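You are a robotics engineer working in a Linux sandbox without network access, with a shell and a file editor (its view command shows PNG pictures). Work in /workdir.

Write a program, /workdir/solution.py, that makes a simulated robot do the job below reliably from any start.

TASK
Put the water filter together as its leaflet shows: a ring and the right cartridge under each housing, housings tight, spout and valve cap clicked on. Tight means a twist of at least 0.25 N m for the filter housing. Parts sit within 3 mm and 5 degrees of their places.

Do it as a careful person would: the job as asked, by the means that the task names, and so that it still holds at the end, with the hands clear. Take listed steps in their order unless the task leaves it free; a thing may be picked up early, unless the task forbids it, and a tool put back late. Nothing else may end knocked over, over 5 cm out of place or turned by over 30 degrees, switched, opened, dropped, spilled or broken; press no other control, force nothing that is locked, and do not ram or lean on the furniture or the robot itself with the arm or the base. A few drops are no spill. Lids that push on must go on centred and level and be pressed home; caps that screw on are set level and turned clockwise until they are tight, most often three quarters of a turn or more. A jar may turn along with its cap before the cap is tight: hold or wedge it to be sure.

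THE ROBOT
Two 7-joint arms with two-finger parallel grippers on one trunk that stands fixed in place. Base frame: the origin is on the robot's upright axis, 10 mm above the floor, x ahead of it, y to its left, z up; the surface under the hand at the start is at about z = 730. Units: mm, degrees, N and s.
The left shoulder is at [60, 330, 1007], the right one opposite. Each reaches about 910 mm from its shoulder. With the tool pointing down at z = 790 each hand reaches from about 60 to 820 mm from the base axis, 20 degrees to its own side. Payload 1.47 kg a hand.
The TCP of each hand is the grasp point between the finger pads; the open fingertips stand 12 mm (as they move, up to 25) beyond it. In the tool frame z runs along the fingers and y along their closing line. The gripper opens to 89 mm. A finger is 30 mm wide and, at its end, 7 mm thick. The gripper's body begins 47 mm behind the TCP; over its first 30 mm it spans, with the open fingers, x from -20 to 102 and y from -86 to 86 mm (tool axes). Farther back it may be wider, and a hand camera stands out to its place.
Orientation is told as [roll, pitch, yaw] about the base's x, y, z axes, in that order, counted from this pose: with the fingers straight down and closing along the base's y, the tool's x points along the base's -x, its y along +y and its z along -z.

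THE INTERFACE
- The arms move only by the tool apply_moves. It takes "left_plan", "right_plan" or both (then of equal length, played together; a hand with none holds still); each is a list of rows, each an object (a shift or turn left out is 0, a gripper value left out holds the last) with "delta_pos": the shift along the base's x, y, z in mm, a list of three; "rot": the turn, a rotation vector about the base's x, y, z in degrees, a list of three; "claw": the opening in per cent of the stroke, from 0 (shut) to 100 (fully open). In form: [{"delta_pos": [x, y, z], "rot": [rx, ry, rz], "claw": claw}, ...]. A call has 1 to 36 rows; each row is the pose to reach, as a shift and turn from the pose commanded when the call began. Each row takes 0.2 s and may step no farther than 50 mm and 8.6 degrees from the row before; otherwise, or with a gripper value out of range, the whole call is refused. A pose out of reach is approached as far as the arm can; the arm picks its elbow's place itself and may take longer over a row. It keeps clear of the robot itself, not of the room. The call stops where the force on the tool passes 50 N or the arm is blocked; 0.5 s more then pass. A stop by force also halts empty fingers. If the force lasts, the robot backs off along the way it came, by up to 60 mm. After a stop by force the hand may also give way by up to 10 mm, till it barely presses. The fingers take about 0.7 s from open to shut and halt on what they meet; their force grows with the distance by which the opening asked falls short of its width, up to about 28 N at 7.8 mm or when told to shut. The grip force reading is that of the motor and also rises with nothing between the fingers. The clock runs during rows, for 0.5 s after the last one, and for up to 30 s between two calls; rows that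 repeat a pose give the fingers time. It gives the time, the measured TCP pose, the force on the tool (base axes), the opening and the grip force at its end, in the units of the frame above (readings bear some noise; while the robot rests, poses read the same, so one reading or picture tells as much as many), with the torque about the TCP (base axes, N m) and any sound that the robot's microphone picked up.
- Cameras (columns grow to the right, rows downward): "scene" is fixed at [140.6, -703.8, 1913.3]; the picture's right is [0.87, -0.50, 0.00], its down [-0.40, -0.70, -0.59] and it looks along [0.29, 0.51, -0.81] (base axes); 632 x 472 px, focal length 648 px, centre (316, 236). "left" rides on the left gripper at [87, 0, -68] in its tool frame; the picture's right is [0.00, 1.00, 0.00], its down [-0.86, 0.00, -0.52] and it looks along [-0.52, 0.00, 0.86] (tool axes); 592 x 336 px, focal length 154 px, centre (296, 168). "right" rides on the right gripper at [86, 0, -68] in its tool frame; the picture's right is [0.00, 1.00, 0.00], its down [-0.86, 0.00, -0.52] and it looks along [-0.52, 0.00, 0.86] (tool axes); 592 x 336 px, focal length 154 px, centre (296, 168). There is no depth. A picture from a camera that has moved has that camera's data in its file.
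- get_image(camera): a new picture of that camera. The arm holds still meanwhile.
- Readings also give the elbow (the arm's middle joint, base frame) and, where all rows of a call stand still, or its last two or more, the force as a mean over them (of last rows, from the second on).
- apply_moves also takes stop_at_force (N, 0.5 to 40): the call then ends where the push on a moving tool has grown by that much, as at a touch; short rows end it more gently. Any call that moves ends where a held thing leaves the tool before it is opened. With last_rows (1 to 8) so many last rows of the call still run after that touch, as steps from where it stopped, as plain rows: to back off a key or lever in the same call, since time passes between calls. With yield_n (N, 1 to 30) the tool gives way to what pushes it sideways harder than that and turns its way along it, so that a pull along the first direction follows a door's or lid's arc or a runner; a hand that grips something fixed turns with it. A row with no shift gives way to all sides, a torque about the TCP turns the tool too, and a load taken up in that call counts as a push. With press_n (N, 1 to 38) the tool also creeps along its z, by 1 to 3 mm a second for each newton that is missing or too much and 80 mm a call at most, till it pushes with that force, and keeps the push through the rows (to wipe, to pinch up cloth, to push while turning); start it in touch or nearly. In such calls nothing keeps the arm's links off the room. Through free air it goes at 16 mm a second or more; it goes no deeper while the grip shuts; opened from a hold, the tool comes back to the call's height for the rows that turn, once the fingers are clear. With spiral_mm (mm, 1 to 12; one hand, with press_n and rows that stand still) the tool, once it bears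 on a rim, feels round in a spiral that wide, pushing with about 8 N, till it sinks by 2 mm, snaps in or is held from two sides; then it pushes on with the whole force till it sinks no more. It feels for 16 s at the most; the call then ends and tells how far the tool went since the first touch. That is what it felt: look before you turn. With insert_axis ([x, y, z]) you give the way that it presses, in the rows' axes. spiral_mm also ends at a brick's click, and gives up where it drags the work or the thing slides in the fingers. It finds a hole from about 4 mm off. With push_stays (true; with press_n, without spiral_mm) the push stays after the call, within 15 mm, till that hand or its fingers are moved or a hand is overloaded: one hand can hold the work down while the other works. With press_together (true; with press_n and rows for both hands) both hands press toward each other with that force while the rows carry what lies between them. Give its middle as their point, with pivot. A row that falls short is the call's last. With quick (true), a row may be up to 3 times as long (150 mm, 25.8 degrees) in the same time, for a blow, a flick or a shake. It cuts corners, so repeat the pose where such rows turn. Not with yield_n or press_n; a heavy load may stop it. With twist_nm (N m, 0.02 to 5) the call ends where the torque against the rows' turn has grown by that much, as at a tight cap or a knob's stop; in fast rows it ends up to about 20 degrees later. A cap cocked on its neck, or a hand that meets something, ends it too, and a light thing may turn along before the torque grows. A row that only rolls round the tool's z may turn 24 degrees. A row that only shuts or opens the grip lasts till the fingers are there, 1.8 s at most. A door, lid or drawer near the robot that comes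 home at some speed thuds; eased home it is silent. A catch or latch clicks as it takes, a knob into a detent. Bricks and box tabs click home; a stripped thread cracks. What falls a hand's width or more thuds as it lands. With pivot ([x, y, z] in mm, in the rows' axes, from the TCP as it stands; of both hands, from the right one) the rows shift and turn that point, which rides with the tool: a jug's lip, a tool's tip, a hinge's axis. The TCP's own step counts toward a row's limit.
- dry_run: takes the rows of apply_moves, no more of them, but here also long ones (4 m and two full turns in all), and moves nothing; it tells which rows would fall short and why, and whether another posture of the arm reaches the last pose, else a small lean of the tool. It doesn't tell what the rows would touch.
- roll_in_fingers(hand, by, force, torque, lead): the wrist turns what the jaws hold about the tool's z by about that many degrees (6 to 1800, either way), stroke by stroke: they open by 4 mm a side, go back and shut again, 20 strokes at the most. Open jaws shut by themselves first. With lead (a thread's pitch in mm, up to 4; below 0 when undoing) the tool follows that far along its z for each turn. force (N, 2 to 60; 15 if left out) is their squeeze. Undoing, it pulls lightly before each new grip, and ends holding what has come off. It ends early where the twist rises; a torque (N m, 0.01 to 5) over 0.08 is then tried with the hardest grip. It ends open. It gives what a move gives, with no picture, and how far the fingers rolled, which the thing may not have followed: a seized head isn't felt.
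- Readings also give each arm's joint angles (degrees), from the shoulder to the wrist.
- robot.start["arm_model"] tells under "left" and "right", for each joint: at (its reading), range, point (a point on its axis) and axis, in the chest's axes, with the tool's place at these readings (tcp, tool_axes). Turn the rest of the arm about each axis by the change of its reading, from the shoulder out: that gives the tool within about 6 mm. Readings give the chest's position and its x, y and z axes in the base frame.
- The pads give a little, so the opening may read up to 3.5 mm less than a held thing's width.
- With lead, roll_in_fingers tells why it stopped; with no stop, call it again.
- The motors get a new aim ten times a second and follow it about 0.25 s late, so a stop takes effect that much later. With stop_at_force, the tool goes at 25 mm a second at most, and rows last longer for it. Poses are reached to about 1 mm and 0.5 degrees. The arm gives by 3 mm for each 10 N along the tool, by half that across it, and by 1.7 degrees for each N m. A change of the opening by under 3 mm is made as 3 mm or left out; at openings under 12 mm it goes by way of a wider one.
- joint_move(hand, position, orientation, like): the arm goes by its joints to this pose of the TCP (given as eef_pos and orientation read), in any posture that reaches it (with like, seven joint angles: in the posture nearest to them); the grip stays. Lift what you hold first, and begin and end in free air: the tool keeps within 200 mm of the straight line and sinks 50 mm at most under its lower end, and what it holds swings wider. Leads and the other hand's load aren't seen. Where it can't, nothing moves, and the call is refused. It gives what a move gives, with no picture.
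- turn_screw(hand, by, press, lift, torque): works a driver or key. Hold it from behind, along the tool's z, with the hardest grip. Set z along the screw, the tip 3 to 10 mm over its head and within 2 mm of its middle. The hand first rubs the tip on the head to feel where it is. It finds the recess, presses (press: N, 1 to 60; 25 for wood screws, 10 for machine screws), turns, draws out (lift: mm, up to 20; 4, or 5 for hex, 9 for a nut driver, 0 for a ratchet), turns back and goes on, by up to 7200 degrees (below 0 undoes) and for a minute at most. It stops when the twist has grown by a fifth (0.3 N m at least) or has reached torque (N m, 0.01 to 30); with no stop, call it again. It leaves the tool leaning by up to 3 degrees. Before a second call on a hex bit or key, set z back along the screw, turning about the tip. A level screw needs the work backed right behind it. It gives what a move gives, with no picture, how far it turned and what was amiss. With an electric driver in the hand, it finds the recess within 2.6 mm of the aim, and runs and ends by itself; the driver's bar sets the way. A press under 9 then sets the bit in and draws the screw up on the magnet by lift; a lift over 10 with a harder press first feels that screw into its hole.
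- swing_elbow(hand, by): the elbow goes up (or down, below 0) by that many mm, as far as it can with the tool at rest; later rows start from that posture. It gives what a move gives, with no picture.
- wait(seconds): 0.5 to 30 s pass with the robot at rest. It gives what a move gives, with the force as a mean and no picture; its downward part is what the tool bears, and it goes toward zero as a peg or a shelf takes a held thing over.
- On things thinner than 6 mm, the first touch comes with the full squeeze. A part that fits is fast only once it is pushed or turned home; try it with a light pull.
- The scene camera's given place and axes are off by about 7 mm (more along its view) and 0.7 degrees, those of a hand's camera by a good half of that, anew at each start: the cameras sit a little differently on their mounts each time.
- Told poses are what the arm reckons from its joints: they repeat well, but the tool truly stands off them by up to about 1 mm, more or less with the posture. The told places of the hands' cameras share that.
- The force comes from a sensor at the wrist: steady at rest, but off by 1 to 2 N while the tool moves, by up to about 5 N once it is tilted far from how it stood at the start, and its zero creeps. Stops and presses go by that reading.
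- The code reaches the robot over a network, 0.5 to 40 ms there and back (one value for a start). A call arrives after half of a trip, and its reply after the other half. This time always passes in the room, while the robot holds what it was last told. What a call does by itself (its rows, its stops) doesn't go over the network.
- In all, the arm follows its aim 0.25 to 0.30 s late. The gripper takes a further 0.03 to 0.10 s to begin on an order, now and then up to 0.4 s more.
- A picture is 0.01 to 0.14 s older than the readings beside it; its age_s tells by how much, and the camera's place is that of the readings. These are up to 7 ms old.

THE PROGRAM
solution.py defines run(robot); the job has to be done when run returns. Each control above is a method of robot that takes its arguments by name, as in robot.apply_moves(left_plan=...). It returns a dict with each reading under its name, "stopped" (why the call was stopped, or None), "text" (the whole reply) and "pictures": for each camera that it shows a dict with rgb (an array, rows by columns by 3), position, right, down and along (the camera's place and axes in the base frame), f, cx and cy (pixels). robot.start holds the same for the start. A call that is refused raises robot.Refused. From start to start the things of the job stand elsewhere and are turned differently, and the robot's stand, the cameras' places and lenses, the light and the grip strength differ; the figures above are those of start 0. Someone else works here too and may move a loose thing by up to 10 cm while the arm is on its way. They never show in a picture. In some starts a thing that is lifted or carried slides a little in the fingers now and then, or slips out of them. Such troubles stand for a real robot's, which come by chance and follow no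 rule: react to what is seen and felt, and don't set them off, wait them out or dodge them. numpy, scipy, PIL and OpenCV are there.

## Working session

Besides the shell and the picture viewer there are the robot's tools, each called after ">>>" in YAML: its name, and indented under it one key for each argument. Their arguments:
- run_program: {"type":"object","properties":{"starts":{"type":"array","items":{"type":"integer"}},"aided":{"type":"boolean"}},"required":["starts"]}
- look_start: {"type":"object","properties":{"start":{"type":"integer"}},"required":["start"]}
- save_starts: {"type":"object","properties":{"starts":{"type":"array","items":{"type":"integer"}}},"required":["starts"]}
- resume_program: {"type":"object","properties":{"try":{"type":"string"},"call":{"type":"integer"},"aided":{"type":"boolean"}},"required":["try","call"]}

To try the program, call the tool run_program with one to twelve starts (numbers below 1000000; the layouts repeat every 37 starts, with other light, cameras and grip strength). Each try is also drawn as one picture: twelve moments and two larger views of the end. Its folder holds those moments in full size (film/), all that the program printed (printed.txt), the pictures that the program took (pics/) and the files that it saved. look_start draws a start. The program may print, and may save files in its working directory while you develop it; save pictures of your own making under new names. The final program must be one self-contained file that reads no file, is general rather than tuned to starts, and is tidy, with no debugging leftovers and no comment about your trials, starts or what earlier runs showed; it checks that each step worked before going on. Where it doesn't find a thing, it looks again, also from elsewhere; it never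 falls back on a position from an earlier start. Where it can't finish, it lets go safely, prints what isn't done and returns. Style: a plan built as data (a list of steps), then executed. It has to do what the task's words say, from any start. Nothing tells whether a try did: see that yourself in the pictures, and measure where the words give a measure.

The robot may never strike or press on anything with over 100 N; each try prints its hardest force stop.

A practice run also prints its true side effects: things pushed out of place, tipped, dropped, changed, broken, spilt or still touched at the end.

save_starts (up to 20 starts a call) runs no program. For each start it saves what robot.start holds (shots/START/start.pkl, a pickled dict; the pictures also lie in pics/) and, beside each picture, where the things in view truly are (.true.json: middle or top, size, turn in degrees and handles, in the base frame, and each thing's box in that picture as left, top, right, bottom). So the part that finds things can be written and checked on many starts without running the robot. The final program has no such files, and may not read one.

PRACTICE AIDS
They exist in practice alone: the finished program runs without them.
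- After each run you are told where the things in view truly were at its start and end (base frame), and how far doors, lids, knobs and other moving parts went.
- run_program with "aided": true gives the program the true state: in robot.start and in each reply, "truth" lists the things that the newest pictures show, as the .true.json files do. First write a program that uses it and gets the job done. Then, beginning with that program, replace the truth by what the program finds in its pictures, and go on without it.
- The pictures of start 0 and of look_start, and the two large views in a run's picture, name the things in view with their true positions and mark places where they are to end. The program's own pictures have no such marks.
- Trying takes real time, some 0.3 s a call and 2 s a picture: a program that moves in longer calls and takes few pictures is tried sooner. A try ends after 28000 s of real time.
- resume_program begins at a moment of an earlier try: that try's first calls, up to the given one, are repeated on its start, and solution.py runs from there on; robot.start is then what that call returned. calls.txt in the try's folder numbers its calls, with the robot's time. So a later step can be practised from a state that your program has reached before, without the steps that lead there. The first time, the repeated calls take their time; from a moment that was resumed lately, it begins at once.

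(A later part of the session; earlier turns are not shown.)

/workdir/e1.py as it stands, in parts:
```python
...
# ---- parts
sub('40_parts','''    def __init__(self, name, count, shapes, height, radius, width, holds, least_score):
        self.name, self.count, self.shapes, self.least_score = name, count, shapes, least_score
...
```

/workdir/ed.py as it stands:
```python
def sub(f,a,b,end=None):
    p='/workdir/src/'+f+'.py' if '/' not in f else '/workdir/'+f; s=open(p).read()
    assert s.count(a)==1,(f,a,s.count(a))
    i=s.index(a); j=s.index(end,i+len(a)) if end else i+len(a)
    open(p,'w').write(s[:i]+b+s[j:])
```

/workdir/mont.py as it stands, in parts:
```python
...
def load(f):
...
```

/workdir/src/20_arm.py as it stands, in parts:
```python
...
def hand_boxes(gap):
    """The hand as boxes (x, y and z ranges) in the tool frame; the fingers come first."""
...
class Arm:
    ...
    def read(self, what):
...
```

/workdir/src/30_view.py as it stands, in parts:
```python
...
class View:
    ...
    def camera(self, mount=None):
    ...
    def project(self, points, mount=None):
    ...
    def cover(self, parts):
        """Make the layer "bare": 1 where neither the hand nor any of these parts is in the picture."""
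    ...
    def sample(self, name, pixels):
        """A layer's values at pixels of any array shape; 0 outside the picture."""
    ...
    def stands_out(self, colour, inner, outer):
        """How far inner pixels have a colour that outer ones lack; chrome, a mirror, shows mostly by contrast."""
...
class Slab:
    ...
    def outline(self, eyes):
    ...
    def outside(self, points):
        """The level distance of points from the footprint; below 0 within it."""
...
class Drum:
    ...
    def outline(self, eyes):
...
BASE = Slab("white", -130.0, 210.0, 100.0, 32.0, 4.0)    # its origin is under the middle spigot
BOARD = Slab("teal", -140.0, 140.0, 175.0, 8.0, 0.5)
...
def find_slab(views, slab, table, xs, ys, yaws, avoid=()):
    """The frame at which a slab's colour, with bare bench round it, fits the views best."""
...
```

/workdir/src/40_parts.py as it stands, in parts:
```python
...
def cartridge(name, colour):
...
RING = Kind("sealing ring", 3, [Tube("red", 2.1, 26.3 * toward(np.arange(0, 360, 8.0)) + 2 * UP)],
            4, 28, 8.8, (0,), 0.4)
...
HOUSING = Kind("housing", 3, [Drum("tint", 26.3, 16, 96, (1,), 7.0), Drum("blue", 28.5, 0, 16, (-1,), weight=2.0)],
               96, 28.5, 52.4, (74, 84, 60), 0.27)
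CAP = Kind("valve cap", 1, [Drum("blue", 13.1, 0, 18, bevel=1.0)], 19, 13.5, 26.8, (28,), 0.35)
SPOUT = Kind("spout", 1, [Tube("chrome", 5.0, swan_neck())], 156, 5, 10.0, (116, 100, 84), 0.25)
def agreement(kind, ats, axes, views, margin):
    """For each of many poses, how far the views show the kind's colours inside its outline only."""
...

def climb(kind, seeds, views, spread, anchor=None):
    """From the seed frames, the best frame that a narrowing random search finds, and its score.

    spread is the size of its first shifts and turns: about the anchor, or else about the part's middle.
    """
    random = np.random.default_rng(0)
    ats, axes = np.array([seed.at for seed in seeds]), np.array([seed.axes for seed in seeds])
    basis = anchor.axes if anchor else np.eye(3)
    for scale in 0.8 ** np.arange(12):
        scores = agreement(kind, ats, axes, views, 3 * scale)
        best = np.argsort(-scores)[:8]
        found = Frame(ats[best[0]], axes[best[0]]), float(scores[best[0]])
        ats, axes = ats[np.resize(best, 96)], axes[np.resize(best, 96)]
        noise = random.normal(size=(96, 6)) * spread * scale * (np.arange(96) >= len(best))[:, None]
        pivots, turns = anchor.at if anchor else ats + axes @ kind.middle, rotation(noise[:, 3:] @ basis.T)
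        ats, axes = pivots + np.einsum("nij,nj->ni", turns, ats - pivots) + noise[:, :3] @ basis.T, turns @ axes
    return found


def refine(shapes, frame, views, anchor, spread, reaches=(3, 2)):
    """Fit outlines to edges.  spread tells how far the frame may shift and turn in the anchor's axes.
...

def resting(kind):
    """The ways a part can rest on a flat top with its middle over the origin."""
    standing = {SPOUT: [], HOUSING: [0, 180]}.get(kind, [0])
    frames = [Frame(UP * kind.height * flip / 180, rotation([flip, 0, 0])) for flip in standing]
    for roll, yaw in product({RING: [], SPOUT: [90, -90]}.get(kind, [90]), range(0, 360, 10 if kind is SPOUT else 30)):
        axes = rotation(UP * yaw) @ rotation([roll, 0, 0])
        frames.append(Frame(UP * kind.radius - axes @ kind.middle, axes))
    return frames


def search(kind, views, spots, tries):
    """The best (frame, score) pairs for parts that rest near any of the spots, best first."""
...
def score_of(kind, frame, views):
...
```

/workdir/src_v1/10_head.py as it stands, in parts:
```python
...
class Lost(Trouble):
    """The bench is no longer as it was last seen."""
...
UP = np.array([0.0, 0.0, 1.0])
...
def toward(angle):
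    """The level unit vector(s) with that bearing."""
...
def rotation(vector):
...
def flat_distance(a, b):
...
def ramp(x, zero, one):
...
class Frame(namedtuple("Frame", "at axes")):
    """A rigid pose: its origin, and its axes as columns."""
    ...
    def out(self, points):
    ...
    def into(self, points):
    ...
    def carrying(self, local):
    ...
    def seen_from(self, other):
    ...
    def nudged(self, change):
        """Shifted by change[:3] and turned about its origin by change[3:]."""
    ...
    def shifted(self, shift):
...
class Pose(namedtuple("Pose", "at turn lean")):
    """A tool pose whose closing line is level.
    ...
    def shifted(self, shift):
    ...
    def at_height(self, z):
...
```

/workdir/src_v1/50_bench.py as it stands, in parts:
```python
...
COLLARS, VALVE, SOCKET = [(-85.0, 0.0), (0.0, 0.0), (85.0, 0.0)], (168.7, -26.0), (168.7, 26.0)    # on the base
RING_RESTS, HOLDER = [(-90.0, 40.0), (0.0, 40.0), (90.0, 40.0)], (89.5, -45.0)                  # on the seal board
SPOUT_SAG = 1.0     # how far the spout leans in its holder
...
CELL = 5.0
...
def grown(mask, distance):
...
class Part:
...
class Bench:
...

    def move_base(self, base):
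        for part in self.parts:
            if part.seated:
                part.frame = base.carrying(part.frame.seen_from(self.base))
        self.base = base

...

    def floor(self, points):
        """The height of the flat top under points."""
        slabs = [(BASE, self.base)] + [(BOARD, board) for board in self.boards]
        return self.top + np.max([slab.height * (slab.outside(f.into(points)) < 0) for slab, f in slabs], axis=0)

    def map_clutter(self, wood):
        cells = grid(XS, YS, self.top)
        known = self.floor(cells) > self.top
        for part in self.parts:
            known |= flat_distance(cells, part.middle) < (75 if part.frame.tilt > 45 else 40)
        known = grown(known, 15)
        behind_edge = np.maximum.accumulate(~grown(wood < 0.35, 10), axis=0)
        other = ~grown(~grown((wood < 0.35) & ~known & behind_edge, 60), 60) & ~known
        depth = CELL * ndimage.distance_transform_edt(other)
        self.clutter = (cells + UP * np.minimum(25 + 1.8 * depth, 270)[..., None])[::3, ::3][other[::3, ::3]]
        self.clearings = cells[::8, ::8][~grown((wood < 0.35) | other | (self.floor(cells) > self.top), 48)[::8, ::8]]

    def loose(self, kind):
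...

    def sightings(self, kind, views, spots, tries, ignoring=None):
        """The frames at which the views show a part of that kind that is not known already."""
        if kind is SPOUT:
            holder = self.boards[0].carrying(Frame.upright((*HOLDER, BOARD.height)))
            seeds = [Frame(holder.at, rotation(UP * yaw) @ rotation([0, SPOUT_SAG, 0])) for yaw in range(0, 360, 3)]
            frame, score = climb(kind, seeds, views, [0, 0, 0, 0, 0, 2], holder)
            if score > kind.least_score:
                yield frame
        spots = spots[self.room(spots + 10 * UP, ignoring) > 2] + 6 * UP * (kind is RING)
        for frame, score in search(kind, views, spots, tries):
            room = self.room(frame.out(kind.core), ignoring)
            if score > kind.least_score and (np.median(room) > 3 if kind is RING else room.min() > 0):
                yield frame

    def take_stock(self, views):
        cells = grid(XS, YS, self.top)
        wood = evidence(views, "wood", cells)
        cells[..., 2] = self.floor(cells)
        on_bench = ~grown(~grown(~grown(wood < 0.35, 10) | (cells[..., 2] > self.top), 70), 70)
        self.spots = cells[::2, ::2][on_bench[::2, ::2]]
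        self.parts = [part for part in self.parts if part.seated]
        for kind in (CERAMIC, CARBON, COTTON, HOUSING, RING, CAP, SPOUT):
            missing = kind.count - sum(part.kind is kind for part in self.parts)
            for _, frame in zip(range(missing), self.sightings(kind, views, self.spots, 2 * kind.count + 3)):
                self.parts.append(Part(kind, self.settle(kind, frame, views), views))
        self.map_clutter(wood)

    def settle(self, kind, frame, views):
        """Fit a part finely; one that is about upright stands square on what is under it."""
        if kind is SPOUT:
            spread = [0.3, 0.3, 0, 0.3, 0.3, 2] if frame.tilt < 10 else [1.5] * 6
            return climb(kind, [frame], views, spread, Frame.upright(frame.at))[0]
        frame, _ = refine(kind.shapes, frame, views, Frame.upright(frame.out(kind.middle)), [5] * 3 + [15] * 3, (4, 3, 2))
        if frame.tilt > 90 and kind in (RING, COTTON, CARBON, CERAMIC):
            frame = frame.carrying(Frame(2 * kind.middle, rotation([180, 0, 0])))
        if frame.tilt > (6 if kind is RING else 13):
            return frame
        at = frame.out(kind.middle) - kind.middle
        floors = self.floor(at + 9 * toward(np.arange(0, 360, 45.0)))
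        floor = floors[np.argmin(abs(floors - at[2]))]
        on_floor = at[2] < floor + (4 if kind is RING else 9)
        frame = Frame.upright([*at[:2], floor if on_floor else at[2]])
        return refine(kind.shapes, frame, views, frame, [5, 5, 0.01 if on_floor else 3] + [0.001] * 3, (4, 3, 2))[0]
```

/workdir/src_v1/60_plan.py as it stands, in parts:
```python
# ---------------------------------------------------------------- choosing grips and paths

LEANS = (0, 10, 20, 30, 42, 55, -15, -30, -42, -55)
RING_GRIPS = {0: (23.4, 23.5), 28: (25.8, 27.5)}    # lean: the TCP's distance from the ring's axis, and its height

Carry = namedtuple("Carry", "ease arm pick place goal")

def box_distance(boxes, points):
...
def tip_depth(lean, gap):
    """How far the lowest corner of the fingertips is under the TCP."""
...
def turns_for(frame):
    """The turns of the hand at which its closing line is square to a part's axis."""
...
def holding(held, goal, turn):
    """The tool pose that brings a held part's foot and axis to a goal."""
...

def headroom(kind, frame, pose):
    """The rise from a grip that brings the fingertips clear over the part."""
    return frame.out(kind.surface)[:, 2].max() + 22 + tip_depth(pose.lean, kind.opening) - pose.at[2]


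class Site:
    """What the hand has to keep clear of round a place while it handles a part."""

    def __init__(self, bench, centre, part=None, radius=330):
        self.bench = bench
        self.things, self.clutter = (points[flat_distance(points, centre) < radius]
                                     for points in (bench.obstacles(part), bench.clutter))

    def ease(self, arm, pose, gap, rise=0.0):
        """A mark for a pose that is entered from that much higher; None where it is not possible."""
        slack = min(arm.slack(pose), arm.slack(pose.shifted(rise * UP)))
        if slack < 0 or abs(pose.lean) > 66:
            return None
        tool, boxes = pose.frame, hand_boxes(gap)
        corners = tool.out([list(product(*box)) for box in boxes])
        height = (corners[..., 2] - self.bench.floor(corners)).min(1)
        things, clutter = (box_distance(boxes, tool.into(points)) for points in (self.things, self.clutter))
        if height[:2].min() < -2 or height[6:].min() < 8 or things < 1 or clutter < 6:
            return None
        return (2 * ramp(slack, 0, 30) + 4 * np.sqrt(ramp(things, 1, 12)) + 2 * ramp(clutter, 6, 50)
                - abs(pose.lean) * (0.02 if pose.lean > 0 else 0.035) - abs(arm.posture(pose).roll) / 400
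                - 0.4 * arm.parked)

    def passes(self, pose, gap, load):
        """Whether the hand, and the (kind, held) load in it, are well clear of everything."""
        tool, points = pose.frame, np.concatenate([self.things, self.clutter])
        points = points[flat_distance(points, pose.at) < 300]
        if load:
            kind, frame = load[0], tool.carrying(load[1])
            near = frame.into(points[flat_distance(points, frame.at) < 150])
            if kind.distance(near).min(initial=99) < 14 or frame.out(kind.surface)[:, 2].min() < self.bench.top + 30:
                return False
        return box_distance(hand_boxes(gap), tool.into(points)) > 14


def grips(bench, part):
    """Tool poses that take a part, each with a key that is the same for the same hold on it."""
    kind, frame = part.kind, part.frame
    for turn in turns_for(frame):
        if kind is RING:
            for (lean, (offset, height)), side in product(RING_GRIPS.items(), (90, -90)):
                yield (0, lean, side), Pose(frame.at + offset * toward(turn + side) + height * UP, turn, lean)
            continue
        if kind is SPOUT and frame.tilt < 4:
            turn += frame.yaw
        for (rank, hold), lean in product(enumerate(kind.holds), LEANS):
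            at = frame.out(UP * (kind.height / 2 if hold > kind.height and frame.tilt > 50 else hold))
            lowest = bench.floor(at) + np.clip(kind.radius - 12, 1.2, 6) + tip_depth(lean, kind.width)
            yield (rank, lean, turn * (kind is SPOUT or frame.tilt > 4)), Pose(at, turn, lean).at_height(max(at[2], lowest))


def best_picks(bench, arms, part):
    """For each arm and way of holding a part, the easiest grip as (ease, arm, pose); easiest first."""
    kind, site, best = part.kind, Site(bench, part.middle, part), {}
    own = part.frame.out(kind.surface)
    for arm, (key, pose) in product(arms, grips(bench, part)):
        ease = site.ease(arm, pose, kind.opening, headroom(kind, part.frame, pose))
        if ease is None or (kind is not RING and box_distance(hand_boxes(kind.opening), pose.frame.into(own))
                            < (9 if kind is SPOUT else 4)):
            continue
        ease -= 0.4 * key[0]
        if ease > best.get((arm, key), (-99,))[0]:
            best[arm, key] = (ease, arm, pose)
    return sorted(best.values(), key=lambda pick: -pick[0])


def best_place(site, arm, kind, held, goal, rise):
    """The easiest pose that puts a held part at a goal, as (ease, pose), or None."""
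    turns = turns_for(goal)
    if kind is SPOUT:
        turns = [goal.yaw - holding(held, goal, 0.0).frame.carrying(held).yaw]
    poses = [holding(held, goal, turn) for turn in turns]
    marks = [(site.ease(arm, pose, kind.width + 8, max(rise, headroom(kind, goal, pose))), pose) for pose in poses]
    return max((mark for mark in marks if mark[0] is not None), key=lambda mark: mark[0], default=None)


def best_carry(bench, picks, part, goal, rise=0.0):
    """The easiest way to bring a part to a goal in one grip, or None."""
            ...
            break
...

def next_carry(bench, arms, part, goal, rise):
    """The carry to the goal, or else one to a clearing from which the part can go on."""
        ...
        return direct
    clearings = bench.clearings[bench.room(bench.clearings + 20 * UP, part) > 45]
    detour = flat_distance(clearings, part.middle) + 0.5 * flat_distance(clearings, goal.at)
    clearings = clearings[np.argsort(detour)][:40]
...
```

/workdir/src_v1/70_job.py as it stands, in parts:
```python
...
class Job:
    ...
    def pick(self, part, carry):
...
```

```bash
cd /workdir && cat > e2.py <<'E'
from ed import sub
sub('40_parts','def climb(kind, seeds, views, spread, anchor=None):','''def edge_length(kind, ats, axes, views, margin):
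    """For each of many poses, about how many pixels of its outline lie on edges of the right colour."""
    total = 0.0
    for view, shape in product(views, kind.features):
        eyes = np.einsum("ni,nij->nj", view.camera().at - ats, axes)
        points, normals, counts = shape.outline(eyes)
        apart = 0.6 * margin + 1.3 * np.linalg.norm(eyes[:, None] - points, axis=-1, keepdims=True) / view.focal
        across = np.array([view.project((points + step * apart * normals) @ axes.transpose(0, 2, 1) + ats[:, None])
                           for step in (-2.5, -1, 1, 2.5)])
        changes = np.diff(np.log(view.sample("rgb", across) + 12), axis=0)
        within, at_edge, beyond = ramp(np.linalg.norm(changes, axis=-1), 0.05, 0.35)
        fit = 0.6 * (at_edge - 0.5 * np.maximum(within, beyond)) + 0.4 * view.stands_out(shape.colour, *across[1:3])
        spacing = np.linalg.norm(across[1] - np.roll(across[1], 1, axis=1), axis=-1)
        weight = counts * np.minimum(spacing, np.roll(spacing, -1, axis=1)) * view.sample("open", across[1:3]).prod(0)
        total += shape.weight * (weight * (fit - 0.15)).sum(1)
    return total


def climb(kind, seeds, views, spread, anchor=None, measure=agreement):''')
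sub('40_parts','        scores = agreement(kind, ats, axes, views, 3 * scale)','        scores = measure(kind, ats, axes, views, 3 * scale)')
sub('40_parts','def resting(kind):','''def sight_in_hand(kind, believed, view):
    """Where a held part is: as believed, slid straight down or also swung, whichever first explains the view."""
    closing = view.tool.axes[:, 1]
    grip = Frame(view.tool.at, np.column_stack([np.cross(closing, UP), closing, UP]))
    if kind is RING:
        return refine(kind.shapes, believed, [view], grip, [3, 1, 3, 6, 6, 6], (8, 5, 3, 2))[0]
    fits = []
    for slide, swing, spread in ((0, 0, [0.25, 0.25, 0.25, 0, 0.2, 0]), (0.5, 0, [0.15, 0.25, 2, 0, 0.1, 0]),
                                 (0.5, 60, [3, 0.3, 3, 0, 4, 0])):
        seeds = [grip.carrying(Frame(-down * UP, rotation([0, angle, 0]))).carrying(believed.seen_from(grip))
                 for down in np.arange(0, slide * kind.height + 1, 4) for angle in range(-swing, swing + 1, 6)]
        fits.append(climb(kind, seeds, [view], spread, grip, edge_length))
    frames, lengths = [believed, fits[1][0], fits[2][0]], np.array([length for _, length in fits])
    return frames[np.argmax(lengths >= np.array([0.55, 0.75, 1.0]) * lengths.max() - 3)]


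def flipped(kind, frame):
    return frame.carrying(Frame(2 * kind.middle, rotation([180, 0, 0])))


def resting(kind):''')

# ---- bench
sub('50_bench','    def move_base(self, base):','''    def move_slab(self, slab, old, new):
        """Move all that stands on a slab along with it."""
        for part in self.parts:
            if slab.outside(old.into(part.frame.at)) < 0:
                part.frame, part.views = new.carrying(part.frame.seen_from(old)), []
        return new

    def fit_slab(self, slab, frame, views, shift, turn):
        for view in views:
            view.cover(self.parts)
        return refine([slab], frame, views, frame, [shift, shift, 0.01, 0.001, 0.001, turn], (12, 7, 4, 2))

    def follow_base(self, views):
        """Fit the base to close views, for it slides a little as parts are pushed on."""
        base, share = self.fit_slab(BASE, self.base, views, 1.5, 1)
        if share < 0.25:
            raise Lost("the base is not where it was")
        self.base = self.move_slab(BASE, self.base, base)

    def follow_boards(self, views):
        """Follow a board where close views show that it has slid."""
        for i, old in enumerate(self.boards):
            if flat_distance(old.at, views[0].tool.at) < 220:
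                new, share = self.fit_slab(BOARD, old, views, 4, 2)
                if share > 0.5 and flat_distance(new.out(BOARD.rim), old.out(BOARD.rim)).mean() > 2:
                    self.boards[i] = self.move_slab(BOARD, old, new)

    def follow_slabs(self, views):
        """Find the base and the boards again, near where they were."""
        def follow(slab, old):
            xs, ys = (np.arange(-300, 301, CELL) + centre for centre in old.out(slab.middle)[:2])
            new = find_slab(views, slab, self.top, xs, ys, old.yaw + np.arange(-40, 41, 4)) or old
            fits = [self.fit_slab(slab, frame, views, 9, 5) for frame in (old, new)]
            return self.move_slab(slab, old, max(fits, key=lambda fit: fit[1])[0])

        self.base = follow(BASE, self.base)
        self.boards = [follow(BOARD, board) for board in self.boards]

''','    def floor(self')
sub('50_bench','''        self.clearings = cells[::8, ::8][~grown((wood < 0.35) | other | (self.floor(cells) > self.top), 48)[::8, ::8]]
''','''        taken = (wood < 0.35) | other | (self.floor(cells) > self.top) | grown(~behind_edge, 20)
        self.clearings = cells[::8, ::8][~grown(taken, 48)[::8, ::8]]
''')
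sub('50_bench','    def sightings(self','''    def perched(self, kind, views, ignoring):
        """Fits of a spout in its holder or socket, and of a housing over a cartridge."""
        places = {SPOUT: [self.boards[0].out((*HOLDER, BOARD.height)), self.base.out((*SOCKET, 35))],
                  HOUSING: [self.base.out((*collar, 42)) for collar in COLLARS]}.get(kind, [])
        others = [part for part in self.parts if part.kind is kind and part is not ignoring]
        for at in places:
            if all(flat_distance(at, part.frame.at) > 20 for part in others):
                seeds = [Frame(at, rotation(UP * yaw) @ rotation([0, SPOUT_SAG, 0])) for yaw in range(0, 360, 3)]
                upright = Frame.upright(at)
                yield climb(kind, seeds if kind is SPOUT else [upright], views, [0, 0, 0, 0, 0, 2], upright)

    def sightings(self, kind, views, spots, tries, ignoring=None):
        """The frames at which the views show a part of that kind that is not known already."""
        for frame, score in sorted(self.perched(kind, views, ignoring), key=lambda fit: -fit[1]):
            if score > kind.least_score:
                yield frame
        spots = spots[self.room(spots + 10 * UP, ignoring) > 2] + 6 * UP * (kind is RING)
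        for frame, score in search(kind, views, spots, tries):
            room = self.room(frame.out(kind.core), ignoring)
            if score > kind.least_score and (np.median(room) > 3 if kind is RING else room.min() > 0):
                yield self.settle(kind, frame, views)

''','    def take_stock')
sub('50_bench','Part(kind, self.settle(kind, frame, views), views))','Part(kind, frame, views))')
sub('50_bench','''        frame, _ = refine(kind.shapes, frame, views, Frame.upright(frame.out(kind.middle))''','''        middle = Frame.upright(frame.out(kind.middle))
        free, _ = refine(kind.shapes, frame, views, middle, [5] * 3 + [15] * 3, (4, 3, 2))
        if free.tilt > 90 and kind not in (HOUSING, CAP):
            free = flipped(kind, free)
        slant = min(free.tilt, 180 - free.tilt)
        if slant > 45:
            return free
        at = free.out(kind.middle) - kind.middle
        floors = self.floor(at + 9 * toward(np.arange(0, 360, 45.0)))
        floor = floors[np.argmin(abs(floors - at[2]))]
        on_floor = at[2] < floor + (4 if kind is RING or floor > self.top + BOARD.height else 9)
        square = Frame.upright([*at[:2], floor if on_floor else at[2]])
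        square, _ = refine(kind.shapes, flipped(kind, square) if free.tilt > 90 else square, views, square,
                           [5, 5, 0.01 if on_floor else 3] + [0.001] * 3, (4, 3, 2))
        leans = score_of(kind, free, views) > score_of(kind, square, views) + 0.08
        return free if leans and slant > (6 if kind is RING else 13) else square


''','# ---------------------------------------------------------------- choos') if False else None
s=open('src/50_bench.py').read(); i=s.index('        frame, _ = refine(kind.shapes, frame, views, Frame.upright(frame.out(kind.middle))')
s=s[:i]+'''        middle = Frame.upright(frame.out(kind.middle))
        free, _ = refine(kind.shapes, frame, views, middle, [5] * 3 + [15] * 3, (4, 3, 2))
        if free.tilt > 90 and kind not in (HOUSING, CAP):
            free = flipped(kind, free)
        slant = min(free.tilt, 180 - free.tilt)
        if slant > 45:
            return free
        at = free.out(kind.middle) - kind.middle
        floors = self.floor(at + 9 * toward(np.arange(0, 360, 45.0)))
        floor = floors[np.argmin(abs(floors - at[2]))]
        on_floor = at[2] < floor + (4 if kind is RING or floor > self.top + 20 else 9)
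        square = Frame.upright([*at[:2], floor if on_floor else at[2]])
        square, _ = refine(kind.shapes, flipped(kind, square) if free.tilt > 90 else square, views, square,
                           [5, 5, 0.01 if on_floor else 3] + [0.001] * 3, (4, 3, 2))
        leans = score_of(kind, free, views) > score_of(kind, square, views) + 0.08
        return free if leans and slant > (6 if kind is RING else 13) else square


'''
open('src/50_bench.py','w').write(s)

# ---- plan
sub('60_plan','RING_GRIPS = {0: (23.4, 23.5), 28: (25.8, 27.5)}','RING_GRIPS = {0: (23.4, 23.5), 28: (25.8, 25.0)}')
sub('60_plan','''Carry = namedtuple(''','''BEND_HOLDS = [(7.0, 0.0, 135.0), (22.0, 0.0, 147.0)]

Carry = namedtuple(''')
sub('60_plan','def headroom(kind, frame, pose):','''def way_out(kind, frame, pose):
    """The shift from a grip that brings the fingertips clear of the part: up, or from a spout's arch backward."""
    rise = frame.out(kind.surface)[:, 2].max() + 22 + tip_depth(pose.lean, kind.opening) - pose.at[2]
    back = -pose.frame.axis
    return back * min(rise / back[2], 110.0) if kind is SPOUT else rise * UP


''','class Site')
sub('60_plan','    def ease(self, arm, pose, gap, rise=0.0):','''    def ease(self, arm, pose, gap, *shifts):
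        """A mark for a pose that is entered or left by these shifts; None where it is not possible."""
        slack = min(arm.slack(pose.shifted(shift)) for shift in (0, *shifts))
''','        if slack < 0 or')
sub('60_plan','''        if load:
            kind, frame = load[0]''','''        for slide in (0, load[0].height / 6) if load else ():
            kind, frame = load[0], tool.carrying(load[1]).shifted(-slide * UP)
''','            near = frame.into')
sub('60_plan','''"""Whether the hand, and the (kind, held) load in it, are well clear of everything."""''','''"""Whether the hand and the (kind, held) load in it, which may slide, are well clear of everything."""''')
sub('60_plan','def grips(bench, part):','''def grips(bench, part):
    """Tool poses that take a part, each with a key that is the same for the same hold and begins with its rank."""
    kind, frame = part.kind, part.frame

    def pose(at, turn, lean, room):
        return Pose(at, turn, lean).at_height(max(at[2], bench.floor(at) + room + tip_depth(lean, kind.width)))

    for turn in turns_for(frame):
        if kind is RING:
            for (lean, (offset, height)), side in product(RING_GRIPS.items(), (90, -90)):
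                wall = offset * toward(turn + side)
                at = frame.at + wall + (height - wall @ frame.axis) * UP
                yield (lean / 14, lean, side), pose(at, turn, lean, -1.5)
            continue
        holds = [UP * (kind.height / 2 if hold > kind.height and frame.tilt > 50 else hold) for hold in kind.holds]
        ranks = range(len(holds))
        if kind is SPOUT and frame.tilt < 4:
            holds, ranks = (holds + BEND_HOLDS, (0, 2, 4, 12, 14)) if turn % 180 == 0 else (holds, (8, 8, 8))
            turn += frame.yaw
        for (rank, hold), lean in product(zip(ranks, holds), LEANS):
            key = (rank, lean, hold[2], turn * (kind is SPOUT or frame.tilt > 4))
            yield key, pose(frame.out(hold), turn, lean, np.clip(kind.radius - 12, 1.2, 6))


def fits_in_hand(part, pose):
    """Whether nothing but the pads would touch a part that is taken at this pose."""
    kind, own = part.kind, pose.frame.into(part.frame.out(part.kind.surface))
    if kind is SPOUT:
        aside = own[abs(own[:, 1]) > 4]
        return box_distance(hand_boxes(kind.opening), own) > 9 and box_distance(hand_boxes(kind.width), aside) > 7
    return kind is RING or box_distance(hand_boxes(kind.opening), own) > 4


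def best_picks(bench, arms, part):
    """For each arm and way of holding a part, the easiest grip as (ease, arm, pose); easiest first."""
    kind, site, best = part.kind, Site(bench, part.middle, part), {}
    for arm, (key, pose) in product(arms, grips(bench, part)):
        ease = site.ease(arm, pose, kind.opening, way_out(kind, part.frame, pose))
        if ease is not None and ease - 0.4 * key[0] > best.get((arm, key), (-99,))[0] and fits_in_hand(part, pose):
            best[arm, key] = (ease - 0.4 * key[0], arm, pose)
    return sorted(best.values(), key=lambda pick: -pick[0])


def best_place(site, arm, kind, held, goal, rise):
    """The easiest pose that puts a held part at a goal, as (ease, pose), or None."""
    turns, marks = turns_for(goal), []
    if kind is SPOUT and goal.tilt < 4:
        turns = [goal.yaw - holding(held, goal, 0.0).frame.carrying(held).yaw]
    for turn in turns:
        pose = holding(held, goal, turn)
        frame = pose.frame.carrying(held)
        ease = site.ease(arm, pose, kind.width + 8, rise * UP, way_out(kind, frame, pose))
        if ease is not None and frame.out(kind.surface)[:, 2].min() > site.bench.top - 8:
            marks.append((ease, pose))
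    return max(marks, key=lambda mark: mark[0], default=None)


''','def best_carry')
sub('60_plan','def next_carry(bench, arms, part, goal, rise):','''def spout_beds(bench, part, near):
    """Frames from which a spout that is let go comes to lie on bare bench; the flattest and nearest first."""
    clearings = bench.clearings[bench.room(bench.clearings + 20 * UP, part) > 45]
    spots = clearings[np.argsort(flat_distance(clearings, near))][:30]
    for tilt, spot, heading in product((90, 60, 45), spots, range(0, 360, 30)):
        foot, head = spot - 75 * toward(heading), spot + 75 * toward(heading)
        if max(flat_distance(clearings, end).min() for end in (foot, head)) < 35:
            yield Frame(foot + SPOUT.radius * UP, rotation(UP * heading) @ rotation([0, tilt, 0]))


def spout_carry(bench, picks, part, goal, rise):
    """The carry into the socket, turned as near to the goal as can be, or else one to where both hands reach."""
    for turn in sorted(range(-180, 180, 20), key=abs):
        turned = goal.nudged([0, 0, 0, 0, 0, turn]) if turn else goal
        carry = bench.room(turned.out(SPOUT.surface), part).min() > 14 and best_carry(bench, picks, part, turned, rise)
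        if carry:
            return carry
    carries = (best_carry(bench, picks, part, bed) for bed in spout_beds(bench, part, goal.at * [1, 0, 1]))
    return next(filter(None, carries), None)


def next_carry(bench, arms, part, goal, rise):
    """The carry to the goal, or else one to a place from which the part can go on."""
    kind, picks = part.kind, best_picks(bench, arms, part)
    if kind is SPOUT or not picks:
        return picks and spout_carry(bench, picks, part, goal, rise)
    direct = best_carry(bench, picks, part, goal, rise)
    if direct and part.frame.tilt < 45:
        return direct
''','    clearings = bench.clearings[bench.room(bench.clearings + 20 * UP, part) > 45]\n    detour')
E
python e2.py && python -c "import lib" && sed -n 1,12p src/60_plan.py
```

```text
# ---------------------------------------------------------------- choosing grips and paths

LEANS = (0, 10, 20, 30, 42, 55, -15, -30, -42, -55)
RING_GRIPS = {0: (23.4, 23.5), 28: (25.8, 25.0)}    # lean: the TCP's distance from the ring's axis, and its height

BEND_HOLDS = [(7.0, 0.0, 135.0), (22.0, 0.0, 147.0)]

Carry = namedtuple("Carry", "ease arm pick place goal")


def box_distance(boxes, points):
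    beyond = np.maximum(boxes[..., 0] - points[:, None], points[:, None] - boxes[..., 1])
```

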